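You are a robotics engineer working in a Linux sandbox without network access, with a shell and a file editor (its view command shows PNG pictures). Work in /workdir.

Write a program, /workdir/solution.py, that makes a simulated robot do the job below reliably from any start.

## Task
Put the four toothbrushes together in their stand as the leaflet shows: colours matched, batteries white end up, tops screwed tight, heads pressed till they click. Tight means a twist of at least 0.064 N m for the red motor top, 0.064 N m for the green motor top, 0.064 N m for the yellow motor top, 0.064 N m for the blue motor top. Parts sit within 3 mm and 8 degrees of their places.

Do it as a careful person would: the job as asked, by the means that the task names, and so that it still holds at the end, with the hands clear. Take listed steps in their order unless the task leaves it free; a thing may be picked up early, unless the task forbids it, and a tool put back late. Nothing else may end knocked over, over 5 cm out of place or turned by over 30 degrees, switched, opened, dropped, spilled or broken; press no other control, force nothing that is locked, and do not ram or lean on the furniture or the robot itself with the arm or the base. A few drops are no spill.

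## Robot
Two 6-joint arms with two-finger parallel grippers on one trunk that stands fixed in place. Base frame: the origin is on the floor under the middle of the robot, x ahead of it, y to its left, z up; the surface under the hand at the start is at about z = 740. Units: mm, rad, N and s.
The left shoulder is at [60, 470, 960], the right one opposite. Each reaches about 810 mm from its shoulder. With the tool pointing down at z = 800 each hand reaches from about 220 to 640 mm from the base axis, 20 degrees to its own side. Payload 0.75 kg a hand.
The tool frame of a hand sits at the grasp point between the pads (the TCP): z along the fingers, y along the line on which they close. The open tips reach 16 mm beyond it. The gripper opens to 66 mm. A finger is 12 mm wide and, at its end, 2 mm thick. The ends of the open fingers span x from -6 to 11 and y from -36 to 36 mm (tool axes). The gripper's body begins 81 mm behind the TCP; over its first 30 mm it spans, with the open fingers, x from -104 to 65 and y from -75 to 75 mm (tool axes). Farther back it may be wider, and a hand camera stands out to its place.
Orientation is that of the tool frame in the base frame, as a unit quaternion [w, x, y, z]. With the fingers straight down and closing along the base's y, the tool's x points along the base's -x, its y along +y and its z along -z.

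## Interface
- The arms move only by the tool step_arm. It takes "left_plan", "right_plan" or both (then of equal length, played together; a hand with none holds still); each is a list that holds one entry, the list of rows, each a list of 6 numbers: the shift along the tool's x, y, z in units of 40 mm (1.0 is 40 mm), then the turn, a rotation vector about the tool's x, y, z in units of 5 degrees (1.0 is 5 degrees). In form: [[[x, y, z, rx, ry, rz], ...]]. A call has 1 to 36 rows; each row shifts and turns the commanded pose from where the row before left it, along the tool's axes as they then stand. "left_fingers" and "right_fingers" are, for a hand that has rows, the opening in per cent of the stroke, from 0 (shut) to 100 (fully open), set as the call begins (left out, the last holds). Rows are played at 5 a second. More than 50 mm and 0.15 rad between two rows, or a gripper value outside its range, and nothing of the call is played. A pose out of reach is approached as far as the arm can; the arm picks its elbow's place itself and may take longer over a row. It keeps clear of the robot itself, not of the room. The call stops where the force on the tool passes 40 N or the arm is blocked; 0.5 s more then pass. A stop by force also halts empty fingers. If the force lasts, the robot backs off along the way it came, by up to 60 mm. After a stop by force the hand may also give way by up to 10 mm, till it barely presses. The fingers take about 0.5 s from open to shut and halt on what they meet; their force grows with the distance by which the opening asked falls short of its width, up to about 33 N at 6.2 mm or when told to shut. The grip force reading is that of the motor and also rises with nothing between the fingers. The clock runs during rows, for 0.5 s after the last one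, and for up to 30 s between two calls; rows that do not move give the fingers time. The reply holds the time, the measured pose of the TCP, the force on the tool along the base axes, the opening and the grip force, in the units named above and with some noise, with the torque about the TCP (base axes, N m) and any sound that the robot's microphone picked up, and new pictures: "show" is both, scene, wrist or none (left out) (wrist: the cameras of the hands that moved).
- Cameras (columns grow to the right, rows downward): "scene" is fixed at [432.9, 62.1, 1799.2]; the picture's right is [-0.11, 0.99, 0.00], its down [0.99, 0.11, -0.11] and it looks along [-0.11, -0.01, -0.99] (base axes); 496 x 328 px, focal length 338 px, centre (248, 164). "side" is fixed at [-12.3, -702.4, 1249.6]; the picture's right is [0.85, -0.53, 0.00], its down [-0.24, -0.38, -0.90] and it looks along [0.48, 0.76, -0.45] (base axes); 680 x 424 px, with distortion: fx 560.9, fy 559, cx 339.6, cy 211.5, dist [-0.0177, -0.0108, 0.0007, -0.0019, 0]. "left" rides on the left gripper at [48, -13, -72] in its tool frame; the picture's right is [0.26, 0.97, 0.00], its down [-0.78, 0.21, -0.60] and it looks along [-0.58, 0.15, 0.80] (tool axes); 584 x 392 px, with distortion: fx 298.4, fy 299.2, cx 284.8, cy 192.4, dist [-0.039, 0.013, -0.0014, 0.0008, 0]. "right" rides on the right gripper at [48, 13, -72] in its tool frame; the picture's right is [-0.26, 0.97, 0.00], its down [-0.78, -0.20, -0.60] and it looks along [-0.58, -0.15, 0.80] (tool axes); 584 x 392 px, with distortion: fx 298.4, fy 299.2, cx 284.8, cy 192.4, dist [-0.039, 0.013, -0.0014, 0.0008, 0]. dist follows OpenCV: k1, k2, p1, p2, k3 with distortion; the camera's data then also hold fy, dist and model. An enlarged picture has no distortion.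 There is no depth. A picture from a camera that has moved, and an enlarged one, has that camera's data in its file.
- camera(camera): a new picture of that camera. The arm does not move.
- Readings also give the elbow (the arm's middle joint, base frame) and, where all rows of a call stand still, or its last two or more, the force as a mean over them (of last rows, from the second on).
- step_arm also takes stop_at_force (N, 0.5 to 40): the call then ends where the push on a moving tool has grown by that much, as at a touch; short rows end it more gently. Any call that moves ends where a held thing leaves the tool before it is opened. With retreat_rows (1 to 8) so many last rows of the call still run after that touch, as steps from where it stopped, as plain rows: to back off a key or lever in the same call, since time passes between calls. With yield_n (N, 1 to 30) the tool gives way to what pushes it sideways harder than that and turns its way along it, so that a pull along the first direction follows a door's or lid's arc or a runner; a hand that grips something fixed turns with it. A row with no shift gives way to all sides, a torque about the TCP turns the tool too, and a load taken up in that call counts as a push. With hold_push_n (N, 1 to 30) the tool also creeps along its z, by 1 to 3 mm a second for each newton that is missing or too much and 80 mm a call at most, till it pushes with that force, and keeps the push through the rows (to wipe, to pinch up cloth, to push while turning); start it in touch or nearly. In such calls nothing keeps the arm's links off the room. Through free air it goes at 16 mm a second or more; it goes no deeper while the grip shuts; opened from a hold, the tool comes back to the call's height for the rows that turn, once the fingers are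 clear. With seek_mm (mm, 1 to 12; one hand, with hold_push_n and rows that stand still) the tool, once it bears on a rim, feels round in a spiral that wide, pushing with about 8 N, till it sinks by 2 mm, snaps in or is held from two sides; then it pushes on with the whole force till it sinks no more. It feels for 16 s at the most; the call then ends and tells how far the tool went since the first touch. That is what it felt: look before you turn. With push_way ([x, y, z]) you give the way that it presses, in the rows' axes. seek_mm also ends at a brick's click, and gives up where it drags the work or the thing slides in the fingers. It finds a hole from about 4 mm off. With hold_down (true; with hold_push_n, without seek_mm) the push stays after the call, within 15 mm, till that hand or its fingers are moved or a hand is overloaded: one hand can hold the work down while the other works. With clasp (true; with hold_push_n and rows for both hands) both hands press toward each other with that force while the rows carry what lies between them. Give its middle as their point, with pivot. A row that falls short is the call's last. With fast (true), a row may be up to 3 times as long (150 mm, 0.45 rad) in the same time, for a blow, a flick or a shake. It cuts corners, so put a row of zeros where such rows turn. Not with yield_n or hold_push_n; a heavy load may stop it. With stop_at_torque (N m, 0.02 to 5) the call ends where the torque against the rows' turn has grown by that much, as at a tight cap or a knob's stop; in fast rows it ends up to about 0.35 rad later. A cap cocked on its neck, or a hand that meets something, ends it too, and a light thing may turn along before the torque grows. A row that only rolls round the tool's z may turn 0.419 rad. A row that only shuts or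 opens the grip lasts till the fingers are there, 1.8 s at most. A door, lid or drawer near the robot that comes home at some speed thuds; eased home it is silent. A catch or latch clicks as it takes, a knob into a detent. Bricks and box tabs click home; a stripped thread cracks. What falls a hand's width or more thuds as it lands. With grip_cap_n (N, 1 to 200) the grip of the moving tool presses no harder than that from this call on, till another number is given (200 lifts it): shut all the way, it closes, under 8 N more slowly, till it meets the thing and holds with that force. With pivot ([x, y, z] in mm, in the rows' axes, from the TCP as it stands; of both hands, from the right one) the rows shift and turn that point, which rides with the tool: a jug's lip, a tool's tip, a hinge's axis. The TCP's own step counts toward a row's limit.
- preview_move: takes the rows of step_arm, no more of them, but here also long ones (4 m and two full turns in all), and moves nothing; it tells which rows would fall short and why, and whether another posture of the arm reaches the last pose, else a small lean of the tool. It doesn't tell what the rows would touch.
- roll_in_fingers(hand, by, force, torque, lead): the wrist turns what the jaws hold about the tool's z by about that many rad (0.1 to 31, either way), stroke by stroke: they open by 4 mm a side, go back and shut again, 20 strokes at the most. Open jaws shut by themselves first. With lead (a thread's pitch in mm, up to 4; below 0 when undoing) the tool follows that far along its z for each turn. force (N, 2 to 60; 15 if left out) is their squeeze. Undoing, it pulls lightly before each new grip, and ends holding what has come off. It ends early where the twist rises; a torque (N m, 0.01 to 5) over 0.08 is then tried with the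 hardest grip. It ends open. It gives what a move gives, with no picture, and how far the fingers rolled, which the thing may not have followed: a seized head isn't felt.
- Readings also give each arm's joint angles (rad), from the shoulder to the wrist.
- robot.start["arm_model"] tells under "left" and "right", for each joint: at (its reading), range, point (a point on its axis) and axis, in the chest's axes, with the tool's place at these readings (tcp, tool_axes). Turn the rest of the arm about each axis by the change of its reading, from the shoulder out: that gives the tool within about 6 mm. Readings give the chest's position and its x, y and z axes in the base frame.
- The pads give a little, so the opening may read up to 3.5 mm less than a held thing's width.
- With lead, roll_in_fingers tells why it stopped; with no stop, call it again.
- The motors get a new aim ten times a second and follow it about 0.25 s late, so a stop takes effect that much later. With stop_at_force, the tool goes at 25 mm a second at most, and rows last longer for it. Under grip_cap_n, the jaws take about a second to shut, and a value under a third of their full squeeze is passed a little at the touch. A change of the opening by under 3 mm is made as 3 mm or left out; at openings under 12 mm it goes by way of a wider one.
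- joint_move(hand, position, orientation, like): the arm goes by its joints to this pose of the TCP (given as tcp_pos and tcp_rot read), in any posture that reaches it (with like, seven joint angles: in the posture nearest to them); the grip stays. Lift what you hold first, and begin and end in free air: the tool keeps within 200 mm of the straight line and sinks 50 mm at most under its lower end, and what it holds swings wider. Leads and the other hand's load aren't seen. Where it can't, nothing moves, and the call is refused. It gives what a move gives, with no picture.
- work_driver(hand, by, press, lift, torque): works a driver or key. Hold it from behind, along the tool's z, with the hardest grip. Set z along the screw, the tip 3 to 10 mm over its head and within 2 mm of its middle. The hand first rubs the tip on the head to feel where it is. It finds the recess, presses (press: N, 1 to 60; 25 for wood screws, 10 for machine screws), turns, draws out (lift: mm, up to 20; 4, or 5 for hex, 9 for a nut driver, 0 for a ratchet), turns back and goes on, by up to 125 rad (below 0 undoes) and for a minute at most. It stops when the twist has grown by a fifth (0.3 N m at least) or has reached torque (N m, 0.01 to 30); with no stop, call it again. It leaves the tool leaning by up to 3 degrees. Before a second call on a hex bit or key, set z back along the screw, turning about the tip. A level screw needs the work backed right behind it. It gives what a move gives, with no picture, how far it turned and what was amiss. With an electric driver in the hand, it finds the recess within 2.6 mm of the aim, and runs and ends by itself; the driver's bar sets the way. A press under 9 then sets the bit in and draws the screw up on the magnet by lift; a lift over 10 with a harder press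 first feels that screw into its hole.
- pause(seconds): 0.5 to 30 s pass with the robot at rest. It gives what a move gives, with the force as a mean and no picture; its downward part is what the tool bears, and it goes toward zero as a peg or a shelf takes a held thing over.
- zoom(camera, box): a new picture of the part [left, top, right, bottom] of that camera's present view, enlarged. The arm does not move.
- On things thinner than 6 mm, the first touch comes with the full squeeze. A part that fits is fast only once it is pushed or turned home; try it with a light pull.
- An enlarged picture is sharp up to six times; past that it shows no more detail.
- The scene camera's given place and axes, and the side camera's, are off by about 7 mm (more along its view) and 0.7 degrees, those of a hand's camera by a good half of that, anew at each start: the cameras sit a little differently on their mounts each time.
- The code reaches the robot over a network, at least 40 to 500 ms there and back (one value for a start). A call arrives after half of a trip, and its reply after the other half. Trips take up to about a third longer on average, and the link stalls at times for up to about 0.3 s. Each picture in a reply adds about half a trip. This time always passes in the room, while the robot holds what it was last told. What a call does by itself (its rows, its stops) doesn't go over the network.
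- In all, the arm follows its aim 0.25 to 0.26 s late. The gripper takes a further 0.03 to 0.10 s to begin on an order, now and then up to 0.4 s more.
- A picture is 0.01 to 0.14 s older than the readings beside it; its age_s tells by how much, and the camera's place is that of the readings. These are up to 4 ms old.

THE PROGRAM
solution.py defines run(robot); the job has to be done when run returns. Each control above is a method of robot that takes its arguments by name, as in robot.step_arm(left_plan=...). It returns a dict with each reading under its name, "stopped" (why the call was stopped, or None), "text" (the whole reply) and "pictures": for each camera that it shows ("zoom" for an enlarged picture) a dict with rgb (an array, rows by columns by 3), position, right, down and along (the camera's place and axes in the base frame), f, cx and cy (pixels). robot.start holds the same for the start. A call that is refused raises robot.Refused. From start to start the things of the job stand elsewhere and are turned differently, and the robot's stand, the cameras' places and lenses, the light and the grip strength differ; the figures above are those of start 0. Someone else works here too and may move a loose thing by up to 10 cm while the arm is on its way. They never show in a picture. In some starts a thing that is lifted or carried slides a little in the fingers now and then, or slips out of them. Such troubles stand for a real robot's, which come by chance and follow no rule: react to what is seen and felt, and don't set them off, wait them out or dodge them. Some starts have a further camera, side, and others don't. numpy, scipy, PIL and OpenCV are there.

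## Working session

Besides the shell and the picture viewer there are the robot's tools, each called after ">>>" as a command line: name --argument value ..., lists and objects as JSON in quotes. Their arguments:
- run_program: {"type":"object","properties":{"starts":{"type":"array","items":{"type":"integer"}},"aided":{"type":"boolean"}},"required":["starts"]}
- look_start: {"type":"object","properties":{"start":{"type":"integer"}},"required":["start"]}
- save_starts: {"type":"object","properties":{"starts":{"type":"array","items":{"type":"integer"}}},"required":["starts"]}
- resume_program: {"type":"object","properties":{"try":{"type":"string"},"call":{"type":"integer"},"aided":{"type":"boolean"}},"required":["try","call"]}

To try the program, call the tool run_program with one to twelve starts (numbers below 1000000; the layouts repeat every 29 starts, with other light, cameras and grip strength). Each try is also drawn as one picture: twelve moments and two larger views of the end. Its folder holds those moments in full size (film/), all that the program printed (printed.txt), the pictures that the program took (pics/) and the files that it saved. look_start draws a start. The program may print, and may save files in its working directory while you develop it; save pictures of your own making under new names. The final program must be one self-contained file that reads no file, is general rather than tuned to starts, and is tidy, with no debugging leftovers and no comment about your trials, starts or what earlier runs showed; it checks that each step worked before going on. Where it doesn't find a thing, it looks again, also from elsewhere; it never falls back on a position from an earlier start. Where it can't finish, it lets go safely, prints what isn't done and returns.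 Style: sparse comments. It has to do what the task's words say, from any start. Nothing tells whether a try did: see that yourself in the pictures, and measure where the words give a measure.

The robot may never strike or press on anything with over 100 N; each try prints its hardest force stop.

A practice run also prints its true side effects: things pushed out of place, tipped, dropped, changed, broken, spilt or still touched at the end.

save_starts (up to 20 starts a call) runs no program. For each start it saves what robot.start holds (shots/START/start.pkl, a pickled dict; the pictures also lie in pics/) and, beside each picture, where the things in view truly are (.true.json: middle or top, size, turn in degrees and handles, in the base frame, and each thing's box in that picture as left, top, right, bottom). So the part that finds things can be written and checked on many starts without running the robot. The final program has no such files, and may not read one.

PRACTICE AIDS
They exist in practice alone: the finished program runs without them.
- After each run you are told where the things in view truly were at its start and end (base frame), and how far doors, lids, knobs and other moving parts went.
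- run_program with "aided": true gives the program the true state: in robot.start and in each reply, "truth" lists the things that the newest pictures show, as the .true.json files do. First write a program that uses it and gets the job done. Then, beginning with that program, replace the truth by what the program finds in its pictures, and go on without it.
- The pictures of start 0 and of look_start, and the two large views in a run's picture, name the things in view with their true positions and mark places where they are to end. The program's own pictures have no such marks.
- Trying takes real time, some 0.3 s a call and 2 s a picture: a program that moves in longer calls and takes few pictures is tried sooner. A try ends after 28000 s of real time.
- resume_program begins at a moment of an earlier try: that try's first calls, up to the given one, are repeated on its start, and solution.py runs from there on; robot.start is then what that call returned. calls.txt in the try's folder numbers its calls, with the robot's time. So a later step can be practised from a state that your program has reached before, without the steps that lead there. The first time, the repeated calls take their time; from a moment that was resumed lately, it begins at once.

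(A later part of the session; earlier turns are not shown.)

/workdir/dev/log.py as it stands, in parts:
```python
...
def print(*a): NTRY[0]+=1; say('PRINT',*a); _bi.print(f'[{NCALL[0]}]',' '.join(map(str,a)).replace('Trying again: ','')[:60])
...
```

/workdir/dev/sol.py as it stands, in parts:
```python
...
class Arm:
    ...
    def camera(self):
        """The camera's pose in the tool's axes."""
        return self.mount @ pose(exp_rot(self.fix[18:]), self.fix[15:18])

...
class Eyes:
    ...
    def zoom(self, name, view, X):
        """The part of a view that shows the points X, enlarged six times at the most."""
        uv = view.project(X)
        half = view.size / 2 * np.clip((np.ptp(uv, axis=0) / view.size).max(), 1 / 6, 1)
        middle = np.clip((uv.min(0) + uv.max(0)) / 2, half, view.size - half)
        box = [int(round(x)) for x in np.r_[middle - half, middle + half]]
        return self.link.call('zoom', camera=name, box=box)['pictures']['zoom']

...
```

View /workdir/tmp/m.png

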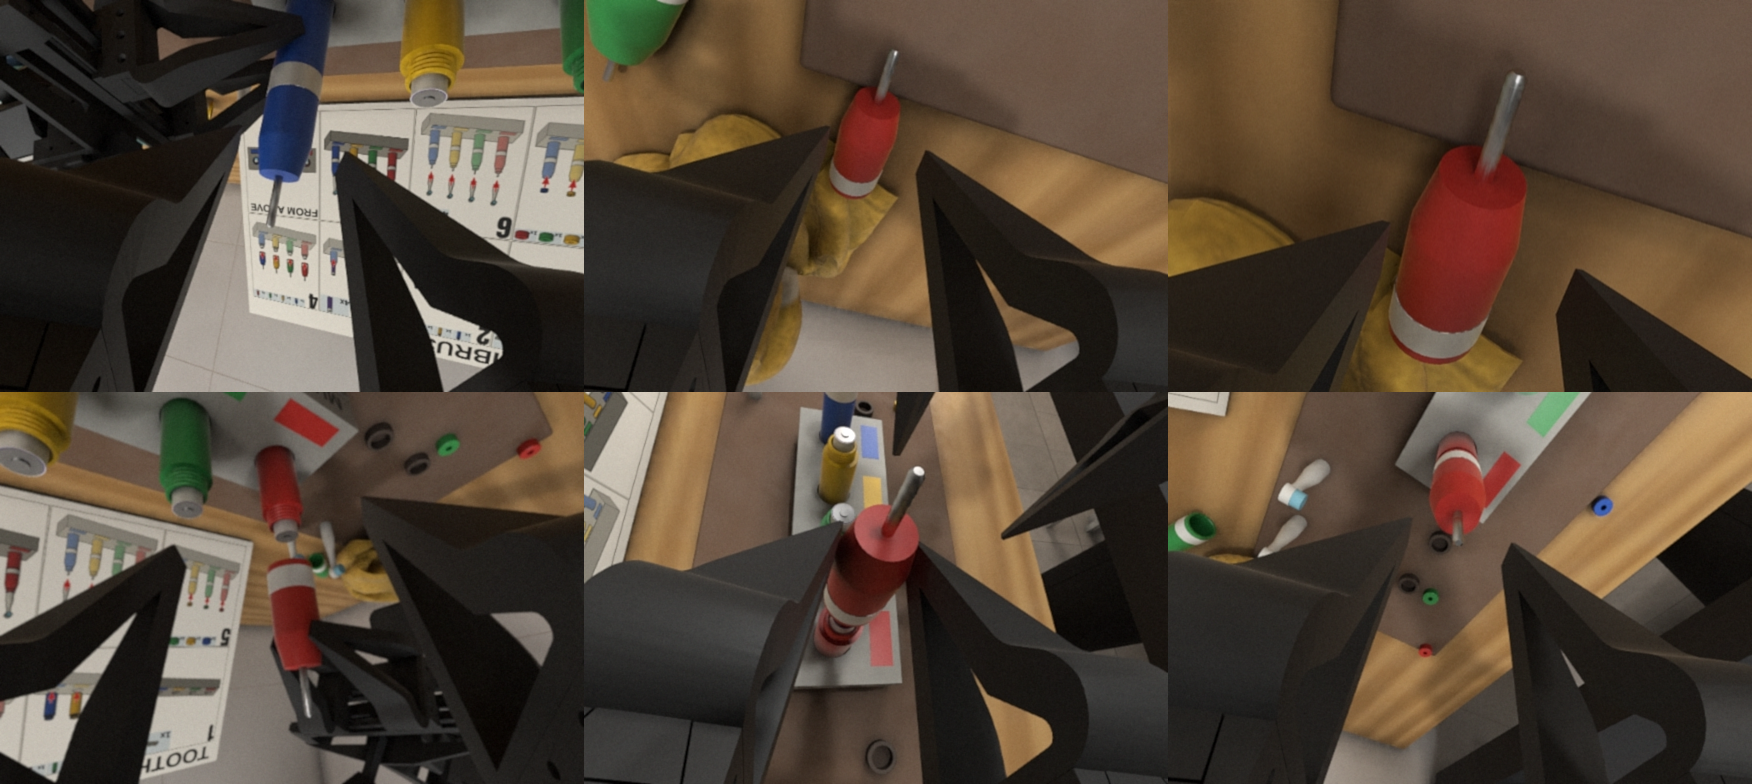

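```bash
cd /workdir && cat src/55_plans.py
```

```text
# ---------------------------------------------------------------- planning

AMPLE = 25.0
TILTS, SPINS = np.arange(-170, 181, 10) * DEG, np.arange(0, 360, 10) * DEG
# grips: height on the part's axis, how far the finger tips reach past it, spare opening, cost
GRIPS = {'handle': [(58, 10, 10, 0), (58, 6, 10, 0.5), (46, 9, 10, 0.6), (56, 3, 6, 2), (26, 5, 7, 2)],
         'battery': [(36, 6, 10, 0), (35, 3.5, 10, 0.4), (34, 2, 6, 1.5), (20, 3, 7, 2)],
         'top': [(30, 10, 10, 0), (30, 6, 10, 0.5), (37, 7, 8, 1), (30, 3, 6, 2), (11, 4, 6, 2.5)],
         'ring': [(4.4, 5, 10, 0), (4.4, 2.8, 10, 0), (5.2, 1.8, 10, 0.3), (6.2, 0.8, 10, 0.8), (6.2, 1, 5, 2),
                  (3.6, 1.8, 10, 0.6), (2.6, 0.8, 10, 1)],
         'head': [(17, 7, 10, 0), (16, 3.5, 10, 0.6), (17, 5, 6, 1.5)]}
# a part is drawn across its entry with a lean, so that its low edge catches: the lean, and from where to where
LEAN = {'handle': 7 * DEG, 'battery': 10 * DEG, 'top': -7 * DEG, 'ring': 0, 'head': 0}
DRAW = {'handle': (-1.8, 1.5), 'battery': (-1.8, 5), 'top': (-3, 8), 'ring': (0, 0), 'head': (0, 0)}
# straight moves at a grasp: back along the fingers, and up
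PICKING = [(0, 0), (15, 0), (35, 0), (65, 0), (0, 20), (0, 45)]
PLACING = [(0, 0), (0, 20), (0, 45), (0, 70)]


def tool_axes(heading, tilt):
    return rot_z(heading) @ rot_y(-tilt) @ DOWN


def grasp(height, depth, heading, tilt):
    """The tool's pose in the axes of a part."""
    R = tool_axes(heading, tilt)
    return pose(R, np.multiply.outer(height, UP) + (np.asarray(depth)[..., None] - 16) * R[..., 2])


def backed(T, back, up=0):
    return shifted(T, up * UP - back * T[..., :3, 2])


def grasps(kind):
    """All grasps of a part by grip, tilt and spin, their openings and what they cost in themselves."""
    height, depth, spare, cost = np.array(GRIPS[kind]).T[..., None, None]
    G = grasp(height, depth, SPINS, TILTS[:, None])
    cost = cost + np.zeros(G.shape[:3])
    if kind == 'head':
        on_bristles = (np.abs(np.sin(SPINS)) > 0.52) & (np.abs(TILTS)[:, None] < 55 * DEG)
        cost += np.where(on_bristles, np.inf, 2 * np.sin(SPINS) ** 2)
    return G, WIDTH[kind] + spare.ravel(), cost


class World:
    """Everything that stands on the table."""

    def __init__(self, stand):
        self.stand, self.parts, self.leaflet, self.cloths = stand, [], None, None
        self.brushes = {c: Brush(c, stand.hole(c, FLOOR)) for c in stand.colours}

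    def things(self, *without):
        return [t for t in self.parts + list(self.brushes.values()) if t.solids and t not in without]

    def perched(self, part):
        return any(brush.bears(part) for brush in self.brushes.values())

    def bare(self, spots):
        """The spots of the table that neither a cloth nor the leaflet covers."""
        X = spots + TABLE * UP
        return spots[(self.cloths.distance(X) > 8) & (self.leaflet.distance(X) > 8)]

    def fixtures(self, X):
        """The distance from the wall at the table's left end and from the robot's platform and bases."""
        x, y, z = np.moveaxis(X, -1, 0)
        return np.min([590 - apply(inv(self.stand.T), X)[..., 1], np.maximum(x - 200, z - 845),
                       np.maximum(np.hypot(x - 60, np.abs(y) - 470) - 105, z - 1000)], 0)

    def room(self, T, balls, skip=(), other=None, ground=True):
        """The room that balls leave as they ride with each of the poses T. other are more balls."""
        X, r = apply(T, balls[:, :3]), balls[:, 3]
        room = np.full(X.shape[:-1], AMPLE)
        if ground and len(X):
            room = np.min([room, (self.stand.distance(X) - r) * np.where(r < 4.5, 8, 1), self.fixtures(X) - r], 0)
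        if self.leaflet and len(X):
            soft = self.cloths.distance(X) - r
            room = np.min([room, self.leaflet.distance(X) - r + 2, 4 + np.maximum(soft, soft / 6)], 0)
        low, high = X.min((0, 1), initial=np.inf), X.max((0, 1), initial=-np.inf)
        for thing in self.things(*skip):
            middle, reach = thing.middle, thing.length / 2 + 8 + AMPLE
            if norm(middle - np.clip(middle, low, high)) < reach + r.max():
                near = norm(X - middle) < reach + r
                steady = 2 * (abs(thing.axis[2]) < 0.5)
                room[near] = np.minimum(room[near], thing.distance(X[near]) - (near * r)[near] + steady)
        for ball in () if other is None else other:
            if norm(ball[:3] - np.clip(ball[:3], low, high)) < AMPLE + ball[3] + r.max():
                room = np.minimum(room, norm(X - ball[:3]) - r - ball[3] - 3)
        return room.min(-1)

    def cost(self, arm, T, opening, moves, skip=(), other=None, margin=0):
        """How awkward tool poses are for an arm, with the straight moves that start at them."""
        shape, T = T.shape[:-2], T.reshape(-1, 4, 4)
        cost, balls = np.full(len(T), np.inf), hand_balls(opening, arm.sign)
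        q, slack = arm.solve_all(T)
        good = np.flatnonzero((slack > 0.03) & (T[:, 2, 2] < 0.4))
        room, least = np.full(len(T), AMPLE), np.full(len(T), 0.5)
        for move in moves:
            moved = backed(T[good], *move)
            there, spare = arm.solve_all(moved)
            room[good] = np.minimum(room[good], self.room(moved, balls, skip, other) - margin)
            least[good] = np.minimum(least[good], spare)
            good = good[(spare > 0.01) & (np.abs(there - q[good]).max(-1) < 1) & (room[good] > -1.5)]
        tight = 8 / np.maximum(room[good], 1.5) + 4 * np.maximum(1.5 - room[good], 0)
        cramped = 0.08 / np.minimum(slack[good], 0.5) + 0.04 / least[good] + 100 * np.maximum(0.08 - slack[good], 0)
        cost[good] = (tight + cramped + 0.15 * np.abs(q[good, 3]) + 0.05 * np.abs(q[good, 5])
                      + 0.4 / (q[good, 2] - 0.19) ** 2 + 1 + T[good, 2, 2])
        return cost.reshape(shape)


# an arm takes a part with one grasp; at the goal, the same grasp may have another spin
Move = namedtuple('Move', 'cost arm take give opening goal final')
# an arm turns a top clockwise through these tool poses, given in the axes of the brush
Stroke = namedtuple('Stroke', 'cost arm poses sweep')


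class Planner:
    """Plans how a part gets to a goal, if need be by way of a place where the grip is changed."""

    def __init__(self, world, arms, part, avoid=()):
        self.world, self.arms, self.part = world, arms, part
        self.G, self.openings, self.own = grasps(part.kind)
        for G in avoid:
            self.own = self.own + 3 * (norm(self.G[..., :3, 2] - G[:3, 2]) < 0.3)

    def costs(self, arm, T, moves):
        return np.array([self.world.cost(arm, T @ G, opening, moves, [self.part])
                         for G, opening in zip(self.G, self.openings)])

    def taking(self, arm):
        """A grasp is better near the present posture, and where it cannot pinch a cloth."""
        T, side = self.part.T @ self.G, WIDTH[self.part.kind] / 2 + 3
        tips = apply(T, [(x, y, 16) for x in (-6, 6) for y in (-side, side)])
        pinch = ramp(self.world.cloths.distance(tips), 28, 0) * (1 + ramp(tips[..., 2], TABLE + 14, TABLE + 3))
        way = np.abs(arm.solve_all(T)[0] - arm.q).max(-1)
        return self.costs(arm, self.part.T, PICKING) + 1.5 * pinch.sum(-1) + np.minimum(way, 0.6)

    def seating(self, arm, goal):
        """Grasps are better from above, with the elbow well bent, and where the camera sees the part's foot."""
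        camera, elbow = self.G @ arm.camera, arm.solve_all(goal @ self.G)[0][..., 2]
        foot = apply(inv(camera), np.zeros(3))
        return (self.costs(arm, goal, PLACING) + (TILTS[:, None] / 1.1) ** 2 + 1.5 * ramp(elbow, 0.85, 0.65)
                + ramp(-foot[..., 1] / np.maximum(foot[..., 2], 1), 0.4, 0.6)
                + 1.5 * ramp(unit(camera[..., :3, 3])[..., 2], 0.96, 0.99))

    def pair(self, arm, taking, giving, goal):
        if self.part.kind == 'head':
            total = taking + giving + self.own
            take = give = np.unravel_index(total.argmin(), total.shape)
        else:
            total = (taking + self.own).min(-1) + giving.min(-1)
            grip = np.unravel_index(total.argmin(), total.shape)
            take, give = (*grip, (taking + self.own)[grip].argmin()), (*grip, giving[grip].argmin())
        return Move(total.min(), arm, self.G[take], self.G[give], self.openings[take[0]], goal, True)

    def rest_poses(self, as_held=False):
        """Poses on free spots of the mat and the table where the part could be set down."""
        stand, part = self.world.stand, self.part
        spots = grid((290, 520), (-400, 400), 10)
        spots[:, 2] = stand.ground(spots)
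        disc = around(0 * UP, 60, 10)
        disc = disc[norm(disc) < part.length / 2 + 15]
        spots = spots[(np.ptp(stand.ground(spots[:, None] + disc), axis=1) == 0) & (spots[:, 2] < DECK)]
        free = np.min([stand.distance(spots + 70 * UP), self.world.cloths.distance(spots)]
                      + [thing.distance(spots + 10 * UP) for thing in self.world.things(part)], 0)
        score = (np.minimum(free, 90) + 8 * np.minimum(stand.distance(spots[:, None] + disc + 9 * UP).min(1), 9)
                 - 0.05 * norm(spots - part.middle) - 0.2 * np.abs(spots[:, 0] - 380) + 2 * (spots[:, 2] - TABLE))
        yaws = rot_z(np.arange(0, 360, 45) * DEG)
        turns = [*yaws] if part.kind == 'head' else [np.eye(3), *yaws @ rot_y(np.pi / 2)]
        if as_held or part.kind == 'head' and part.axis[2] < 0.9:
            turns += [*yaws @ part.T[:3, :3]]
        hull = Part(part.kind, part.colour, np.eye(4)).hull() - part.length / 2 * UP
        for _ in range(4):
            spot = spots[score.argmax()]
            score[norm(spots - spot) < 130] -= 1000
            for R in turns:
                yield pose(R, spot - (hull @ R[2]).min() * UP - part.length / 2 * R[:, 2])

    def plan(self, goal):
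        takings = {arm: self.taking(arm) for arm in self.arms}
        seatings = {arm: self.seating(arm, goal) for arm in self.arms}
        best = min((self.pair(arm, takings[arm], seatings[arm], goal) for arm in self.arms), key=by_cost)
        least = min((cost + self.own).min() for cost in takings.values()) + 7
        for count, T in enumerate(self.rest_poses()):
            if best.cost < least + count / 3:
                break
            there = {arm: self.costs(arm, T, PICKING) for arm in self.arms}
            first = min((self.pair(arm, takings[arm], there[arm], T) for arm in self.arms), key=by_cost)
            then = min(self.pair(arm, there[arm], seatings[arm], goal).cost for arm in self.arms)
            raising = min((there[arm] + self.own)[:, np.abs(TILTS) < 1.1].min() for arm in self.arms)
            first = first._replace(cost=first.cost + min(then, 30 + raising, 50) + 0.5 * (T[2, 2] < 0.5), final=False)
            best = min(best, first, key=by_cost)
        return best


def by_cost(option):
    return option.cost


def plan_draw(world, arm, goal, other=None, failed=()):
    """The way along which a held part is best drawn into its entry, and its lean for that.
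    The shoulder should not have to rise while it pushes."""
    ways, best = circle(0, 1, count=12)[0], (np.inf, EX, 0 * EX)
    upright = arm.solve_all(goal @ inv(arm.hold))[0]
    for way, share in product(ways, (1, 0.6)):
        lean = share * LEAN[arm.held.kind] * np.cross(UP, way)
        start, end = (twisted(goal, np.r_[d * way, lean], goal[:3, 3]) @ inv(arm.hold) for d in (-2, 4))
        shoulder = [arm.solve_all(start)[0][1], arm.solve_all(end)[0][1], upright[1]]
        cost = (world.cost(arm, end, arm.reading('gripper_width'), PLACING[:2], [arm.held], other)
                + np.maximum(-np.diff(shoulder), 0) @ [300, 100] - 5 * share
                + sum(1.5 * ramp(way @ former, 0.3, 0.8) for former in failed))
        best = min(best, (cost, way, lean), key=lambda option: option[0])
    return best[1:]


def plan_stroke(world, arm, brush, other=None):
    """The best turn that an arm can give the top of a brush: long if it works alone, else short."""
    grips = [(33, 9, tilt, 0) for tilt in range(-30, 91, 6)] + [(37, 4, tilt, 0.5) for tilt in range(48, 67, 2)]
    height, depth, tilt, own = np.array(grips).T[..., None]
    G = grasp(SEAT['top'] + height, depth, np.arange(0, -360, -5) * DEG, tilt * DEG)
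    T = pose(p=brush.foot) @ G
    costs = own + world.cost(arm, T, WIDTH['top'] + 10, [(0, 0), (25, 0), (60, 0)], [brush], other)
    best = Stroke(np.inf, arm, None, 0)
    for poses, cost, q in zip(G, costs, arm.solve_all(T)[0]):
        cost = np.where(np.abs(q - np.roll(q, 1, 0)).max(1) < 0.45, cost, np.inf)
        for count in (4, 6, 10, 13, 19, 25, 31, 37, 46, 56, 61)[:None if other is None else 3]:
            spans = (np.arange(len(cost))[:, None] + np.arange(count)) % len(cost)
            total = cost[spans].max(1) + (140 if other is None else 25) / (count - 1)
            if total.min() < best.cost:
                best = Stroke(total.min(), arm, poses[spans[total.argmin()]], (count - 1) * 5 * DEG)
    return best


def plan_hold(world, arms, brush):
    """The arm and the grasp with which to hold a handle, and the stroke of the other arm."""
    headings, tilts = np.arange(0, 360, 5) * DEG, np.arange(60, 91, 5) * DEG
    G = grasp(np.array([46, 52, 58])[:, None, None], 6, headings, tilts[:, None]).reshape(-1, 4, 4)
    T, best = pose(p=brush.foot) @ G, (np.inf,)
    for holder, turner in (arms, arms[::-1]):
        costs = world.cost(holder, T, WIDTH['handle'] + 8, [(0, 0), (25, 0), (55, 0)], [brush])
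        for _ in range(8):
            k = costs.argmin()
            if costs[k] + 2 < best[0]:
                stroke = plan_stroke(world, turner, brush, placed(T[k], hand_balls(WIDTH['handle'], holder.sign)))
                if costs[k] + stroke.cost < best[0]:
                    best = (costs[k] + stroke.cost, holder, G[k], stroke)
            costs[norm(G[:, :3, 2] - G[k, :3, 2]) < 0.15] += 3
    if len(best) == 1:
        raise Trouble(f'the two hands do not fit round the {brush}')
    return best[1:]
```

```bash
cd /workdir && cp solution.py tmp/final_045.py && cat > solution.py <<'EOF'
import numpy as np
def run(robot):
    s=robot.start
    print({k:s[k] for k in s if k.startswith('left')})
    def shots():
        for cam in ('scene','side'):
            p=robot.camera(camera=cam)['pictures'][cam]
            d=np.array([560,385,760.])-p['position']; z=d@p['along']
            u,v,h=p['cx']+p['f']*(d@p['right'])/z,p['cy']+p['f']*(d@p['down'])/z,p['f']*130/z
            robot.zoom(camera=cam,box=[int(u-h),int(v-h),int(u+h),int(v+h)])
        robot.camera(camera='left')
    shots()
    for _ in range(3):
        r=robot.step_arm(left_plan=[[[0,0,-0.2,0,0,0]]*2+[[0]*6]*2])
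        print(r['left_tcp_pos'],r['left_gripper_width'],r['left_wrist_force'])
        shots()
EOF
```

```text
(no output)
```

>>> resume_program --try "045_start190" --call 371

```text
start 190: the program ran to its end; ended at 892 s after 23 calls; force stops 0; side effects: tb top red is still touched; picture: runs/046_start190/film.png
truly, at the start (base frame, mm): red brush handle middle [638.0, 249.0, 780.0], turned -129.0 degrees; purple battery middle [382.0, 266.0, 775.0], turned 53.0 degrees; red name ring middle [375.0, 323.0, 754.0], turned -60.0 degrees; green brush handle middle [509.0, 388.0, 753.0], turned -177.0 degrees; purple battery middle [378.0, 54.0, 775.0], turned -103.0 degrees; green name ring middle [417.0, 244.0, 754.0], turned 0.0 degrees; yellow brush handle middle [513.0, -306.0, 790.0], turned 3.0 degrees; purple battery middle [469.0, -260.0, 775.0], turned 128.0 degrees; yellow name ring middle [399.0, -183.0, 754.0], turned 8.0 degrees; blue brush handle middle [572.0, -297.0, 790.0], turned -115.0 degrees; purple battery middle [343.0, -230.0, 765.0], turned -147.0 degrees; blue name ring middle [342.0, 70.0, 744.0], turned 26.0 degrees; red motor top middle [558.0, 347.0, 759.0], turned 159.0 degrees; white brush head middle [563.0, 183.0, 784.0], turned -90.0 degrees; green motor top middle [662.0, 332.0, 753.0], turned 58.0 degrees; white brush head middle [563.0, 243.0, 784.0], turned -90.0 degrees
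truly, at the end (base frame, mm): red brush handle middle [483.0, 102.0, 798.0], turned -146.0 degrees; purple battery middle [483.0, 103.0, 821.0], turned -173.0 degrees; red name ring middle [375.0, 323.0, 754.0], turned -60.0 degrees; green brush handle middle [483.0, 40.0, 798.0], turned -168.0 degrees; purple battery middle [484.0, 41.0, 821.0], turned -39.0 degrees; green name ring middle [417.0, 244.0, 754.0], turned 0.0 degrees; yellow brush handle middle [483.0, -22.0, 798.0], turned 146.0 degrees; yellow name ring middle [399.0, -183.0, 754.0], turned 8.0 degrees; blue brush handle middle [483.0, -83.0, 798.0], turned 154.0 degrees; purple battery middle [482.0, -22.0, 821.0], turned 9.0 degrees; blue name ring middle [342.0, 70.0, 744.0], turned 26.0 degrees; red motor top middle [544.0, 336.0, 777.0], turned 159.0 degrees; white brush head middle [563.0, 184.0, 784.0], turned -90.0 degrees; green motor top middle [662.0, 332.0, 753.0], turned 58.0 degrees; white brush head middle [563.0, 244.0, 784.0], turned -90.0 degrees; yellow motor top middle [626.0, -293.0, 753.0], turned -123.0 degrees
{'left_tcp_pos': [555.5, 344.8, 767.4], 'left_tcp_rot': [-0.15, 0.708, -0.682, -0.103], 'left_wrist_force': [-2.4, -0.1, 3.7], 'left_mean force': [-1.51, 0.4, 3.68], 'left_wrist_torque': [-0.08, 0.05, 0.06], 'left_gripper_width': 24.4, 'left_grip_force': 33.5, 'left_joint angles': [0.384, 0.859, 0.0, 1.264, -0.394, 1.133, 2.18], 'left_elbow': [307.0, 369.9, 1110.9], "left joints allow a turn about the tool's z of": [5.236, -0.873]}
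[549.3, 343.1, 768.0] 24.4 [-3.2, 1.9, -1.7]
[544.2, 339.8, 771.7] 24.4 [0.5, -0.2, -4.9]
[543.1, 332.7, 786.2] 24.4 [0.3, 1.5, -4.8]
```

```bash
cd /workdir && cp tmp/final_045.py solution.py && ls runs/046_start190/pics | grep png | tail -24 | tr '\n' ' '; python3 - <<'EOF'
import cv2,numpy as np,glob
fs=sorted(glob.glob('runs/046_start190/pics/*.png'),key=lambda f:int(f.split('/')[-1].split('_')[0]))[-20:]
z=[f for f in fs if 'zoom' in f or 'left' in f]
print(z)
c=[cv2.resize(cv2.imread(f),(430,400)) for f in z]
cv2.imwrite('tmp/m.png',np.vstack([np.hstack(c[k::3]) for k in range(3)]))
EOF
```

```text
420_scene.png 421_zoom.png 422_side.png 423_zoom.png 424_left.png 426_scene.png 427_zoom.png 428_side.png 429_zoom.png 430_left.png 432_scene.png 433_zoom.png 434_side.png 435_zoom.png 436_left.png 438_scene.png 439_zoom.png 440_side.png 441_zoom.png 442_left.png ['runs/046_start190/pics/421_zoom.png', 'runs/046_start190/pics/423_zoom.png', 'runs/046_start190/pics/424_left.png', 'runs/046_start190/pics/427_zoom.png', 'runs/046_start190/pics/429_zoom.png', 'runs/046_start190/pics/430_left.png', 'runs/046_start190/pics/433_zoom.png', 'runs/046_start190/pics/435_zoom.png', 'runs/046_start190/pics/436_left.png', 'runs/046_start190/pics/439_zoom.png', 'runs/046_start190/pics/441_zoom.png', 'runs/046_start190/pics/442_left.png']
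```

View /workdir/tmp/m.png

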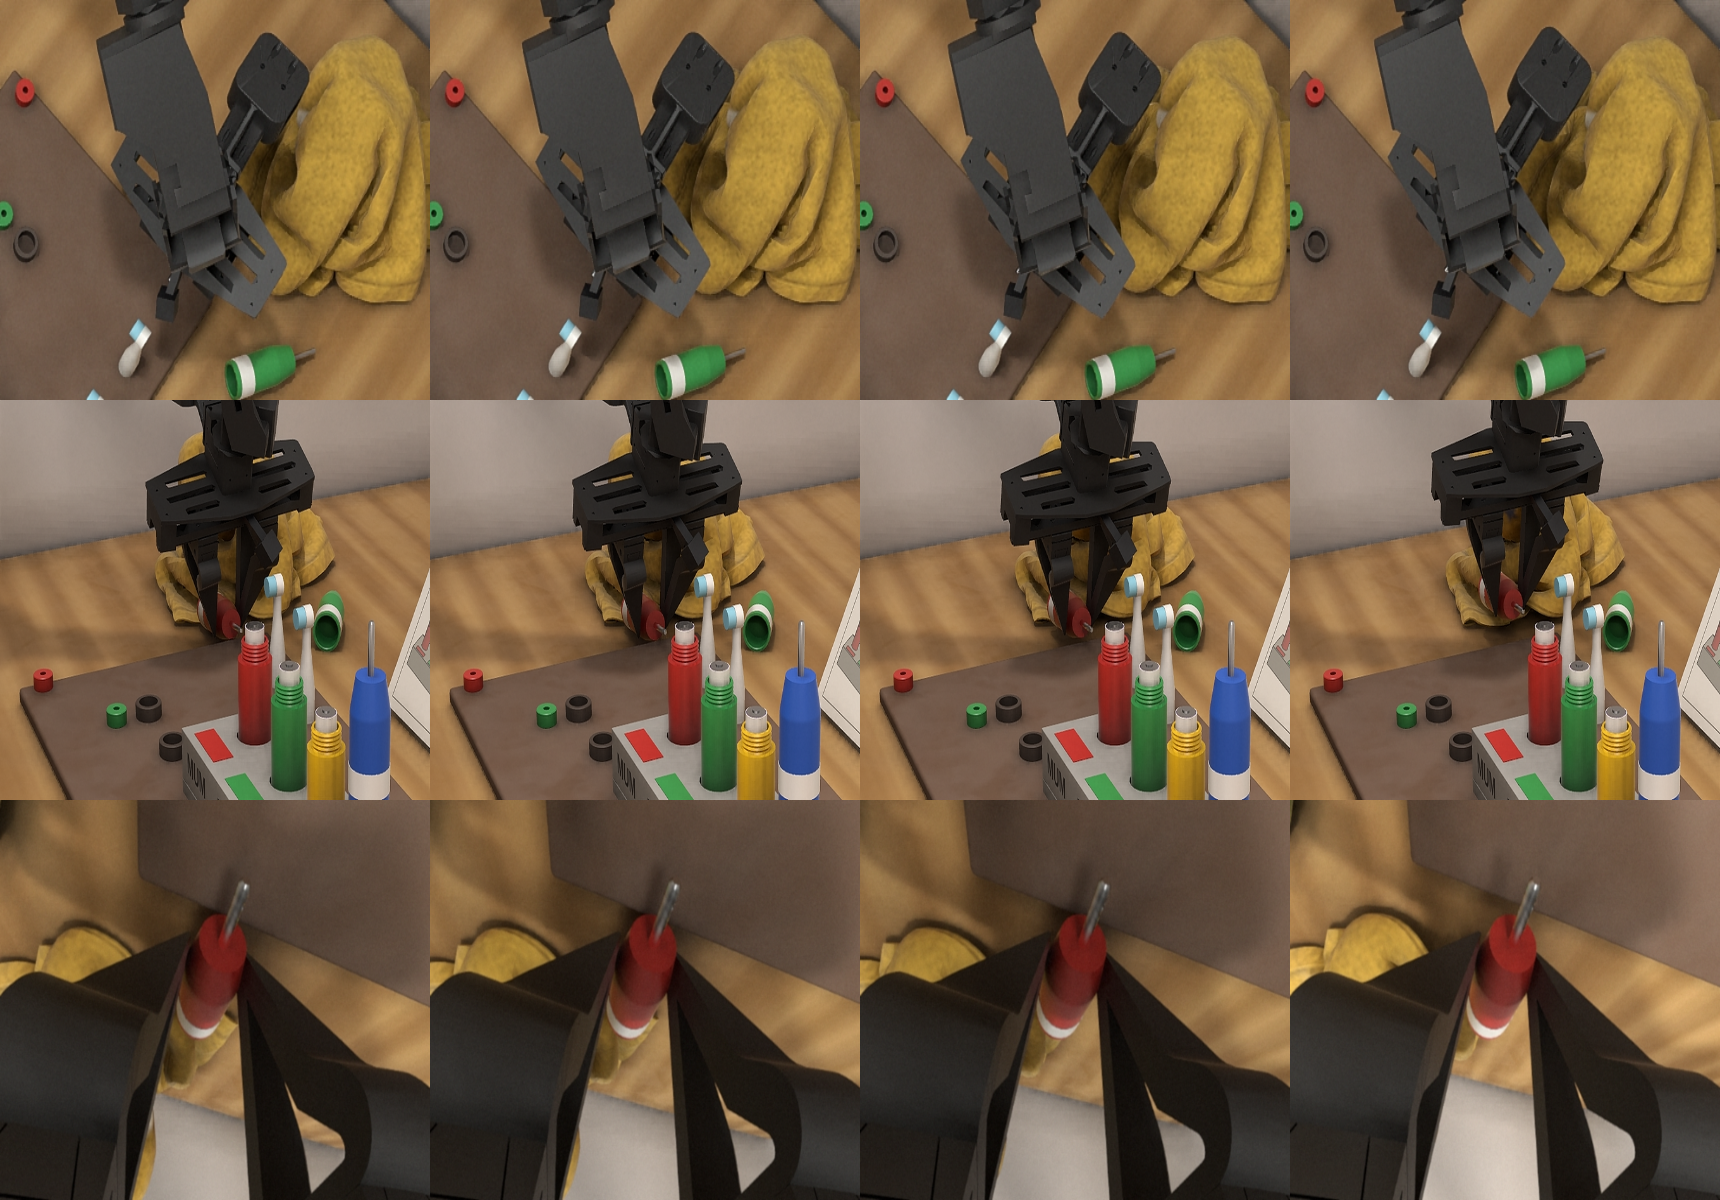

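```bash
cd /workdir && grep -n "class Cloths" -A62 src/*.py | cut -d- -f3- ; grep -n "cloths" src/*.py
```

```text
src/50_finding.py:85:class Cloths:
    """The space that the towel and the shirt take up, carved from their outlines."""
    CELL, CORNER, SIZE = 8, np.array([150, -700, TABLE + 4]), (88, 184, 24)

    def __init__(self, views, outlines, parts=()):
        X = np.float32(self.CORNER + self.CELL * np.moveaxis(np.indices(self.SIZE), 0, -1))
        seen, outlined, tinted, towel = np.zeros((4,) + self.SIZE, np.float32)
        for view, outline in zip(views, outlines):
            uv, unknown = np.array([view.project(slab) for slab in X], np.float32), view.hidden & ~outline
            for part in parts:
                part.paint(view, unknown, 1)
            visible = view.frames(uv, 3) & (view.at(unknown, uv) == 0)
            tint = cv2.blur(view.map('towel') + view.map('shirt'), (9, 9)) > 0.2
            seen, outlined = seen + visible, outlined + visible * view.at(outline, uv)
            tinted += visible * view.at(outline | tint, uv)
            towel += visible * view.at(view.map('towel') - view.map('shirt'), uv)
        solid = (tinted > 0.65 * seen) & (outlined > 0.2 * seen) & (X[..., 2] < TABLE + np.where(towel > 0, 105, 40))
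        # only a low corner can stick out with nothing under it
        solid[..., 2:] = np.cumprod(solid[..., 2:], 2)
        solid[-1, -1, -1] = 1
        self.field = self.CELL * distance_transform_edt(1 - solid)

    def distance(self, X):
        cells = np.clip(np.round((X - self.CORNER) / self.CELL), 0, np.subtract(self.SIZE, 1)).astype(int)
        return self.field[cells[..., 0], cells[..., 1], cells[..., 2]]


def rests(kind):
    """The ways in which a part can rest, and how likely each is."""
    yaws = rot_z(np.arange(0, 360, 15) * DEG)
    lying = yaws @ rot_y(np.pi / 2)
    ways = {'head': [(yaws[::2], 1)],
            'ring': [(yaws[:1], 1), (lying[:12:2], 0.85), (yaws[::2] @ rot_y(50 * DEG), 0.8)],
            'top': [(yaws[:1], 1), (lying, 1)]}.get(kind, [(yaws[:1], 1), (lying, 1), ([DOWN], 0.7)])
    return [(R, odds) for group, odds in ways for R in group]


def lying_heads(evidence, spots, stand):
    """A lying head mostly hides its bristles, so it is sought as a white bar on darker ground."""
    def stands_out(inside, outside):
        return evidence.share('bright', spots, inside) - evidence.share('bright', spots, outside)

    for view in evidence.views:
        stand.mark_bright(view)
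    spots = spots[np.argsort(-stands_out(circle(0, 2, count=4)[0], circle(0, 18, count=12)[0]))[:300]]
    widths = [(-22, 4.5), (-14, 4.5), (-6, 4.5), (2, 4), (10, 3), (18, 1.5), (26, 1.5), (37, 4)]
    inside, outside = (np.array([(0, side * (y + margin), z) for z, y in widths for side in (-1, 1)])
                       for margin in (0, 6))
    outside = np.vstack([outside, [[0, 0, -30], [0, 0, 49]] * 2])
    for R in rot_z(np.arange(0, 360, 10) * DEG) @ rot_y(-87 * DEG):
        score = stands_out(inside @ R.T, outside @ R.T)
        yield from ((max(score[k], 0), 0.6, pose(R, spots[k] - 25 * R[:, 2])) for k in np.argsort(-score)[:10])


def guesses(part, evidence, spots):
    """Poses of rest at the spots, with how well they explain the colours in the views and their odds."""
    X, normals, names = part.surface()
    found, likely, hull = [], {}, part.hull()

    def lone(middles):
        """A ring is a small spot of its colour, and no piece of a larger patch."""
        return 1 - evidence.share(part.colour, middles, circle(0, 19, count=8)[0]) if part.kind == 'ring' else 1

src/50_finding.py:189:    found = [(score, odds * (0.7 + 0.3 * ramp(world.cloths.distance(T[:3, 3]), 15, 35)), T) for score, odds, T in found]
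src/55_plans.py:51:        self.stand, self.parts, self.leaflet, self.cloths = stand, [], None, None
src/55_plans.py:63:        return spots[(self.cloths.distance(X) > 8) & (self.leaflet.distance(X) > 8)]
src/55_plans.py:78:            soft = self.cloths.distance(X) - r
src/55_plans.py:135:        pinch = ramp(self.world.cloths.distance(tips), 28, 0) * (1 + ramp(tips[..., 2], TABLE + 14, TABLE + 3))
src/55_plans.py:165:        free = np.min([stand.distance(spots + 70 * UP), self.world.cloths.distance(spots)]
src/60_handling.py:162:        world.cloths = Cloths(views, outlines)
src/60_handling.py:175:        world.cloths = Cloths(views, outlines, world.parts)
```

```bash
cd /workdir && ls -d runs/*_start{16,45,74,103,132,161,190} 2>/dev/null; python3 - <<'EOF'
import cv2,numpy as np,glob
d='runs/046_start190/pics/'
a=[cv2.imread(d+f) for f in ('423_zoom.png','441_zoom.png')]; print(a[0].shape)
h,w=a[0].shape[:2]
c=[cv2.resize(np.uint8(255*(i[int(h*.2):int(h*.7),int(w*.3):int(w*.85)]/255)**.7),(700,640),interpolation=cv2.INTER_CUBIC) for i in a]
row=[]
for r in sorted(glob.glob('runs/*_start132')+glob.glob('runs/*_start161')+glob.glob('runs/*_start74'))[-4:]:
    f=sorted(glob.glob(r+'/film/*.png'))
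    if f:
        i=cv2.imread(f[-1]); h,w=i.shape[:2]; print(r)
        row.append(cv2.resize(i[int(h*.1):int(h*.62),int(w*.48):int(w*.92)],(350,272),interpolation=cv2.INTER_CUBIC))
row+=[np.zeros((272,350,3),np.uint8)]*(4-len(row))
cv2.imwrite('tmp/m.png',np.vstack([np.hstack(c),np.hstack(row)]))
EOF
```

```text
runs/024_start16
runs/031_start74
runs/032_start74
runs/035_start132
runs/041_start161
runs/045_start190
runs/046_start190
(423, 680, 3)
```

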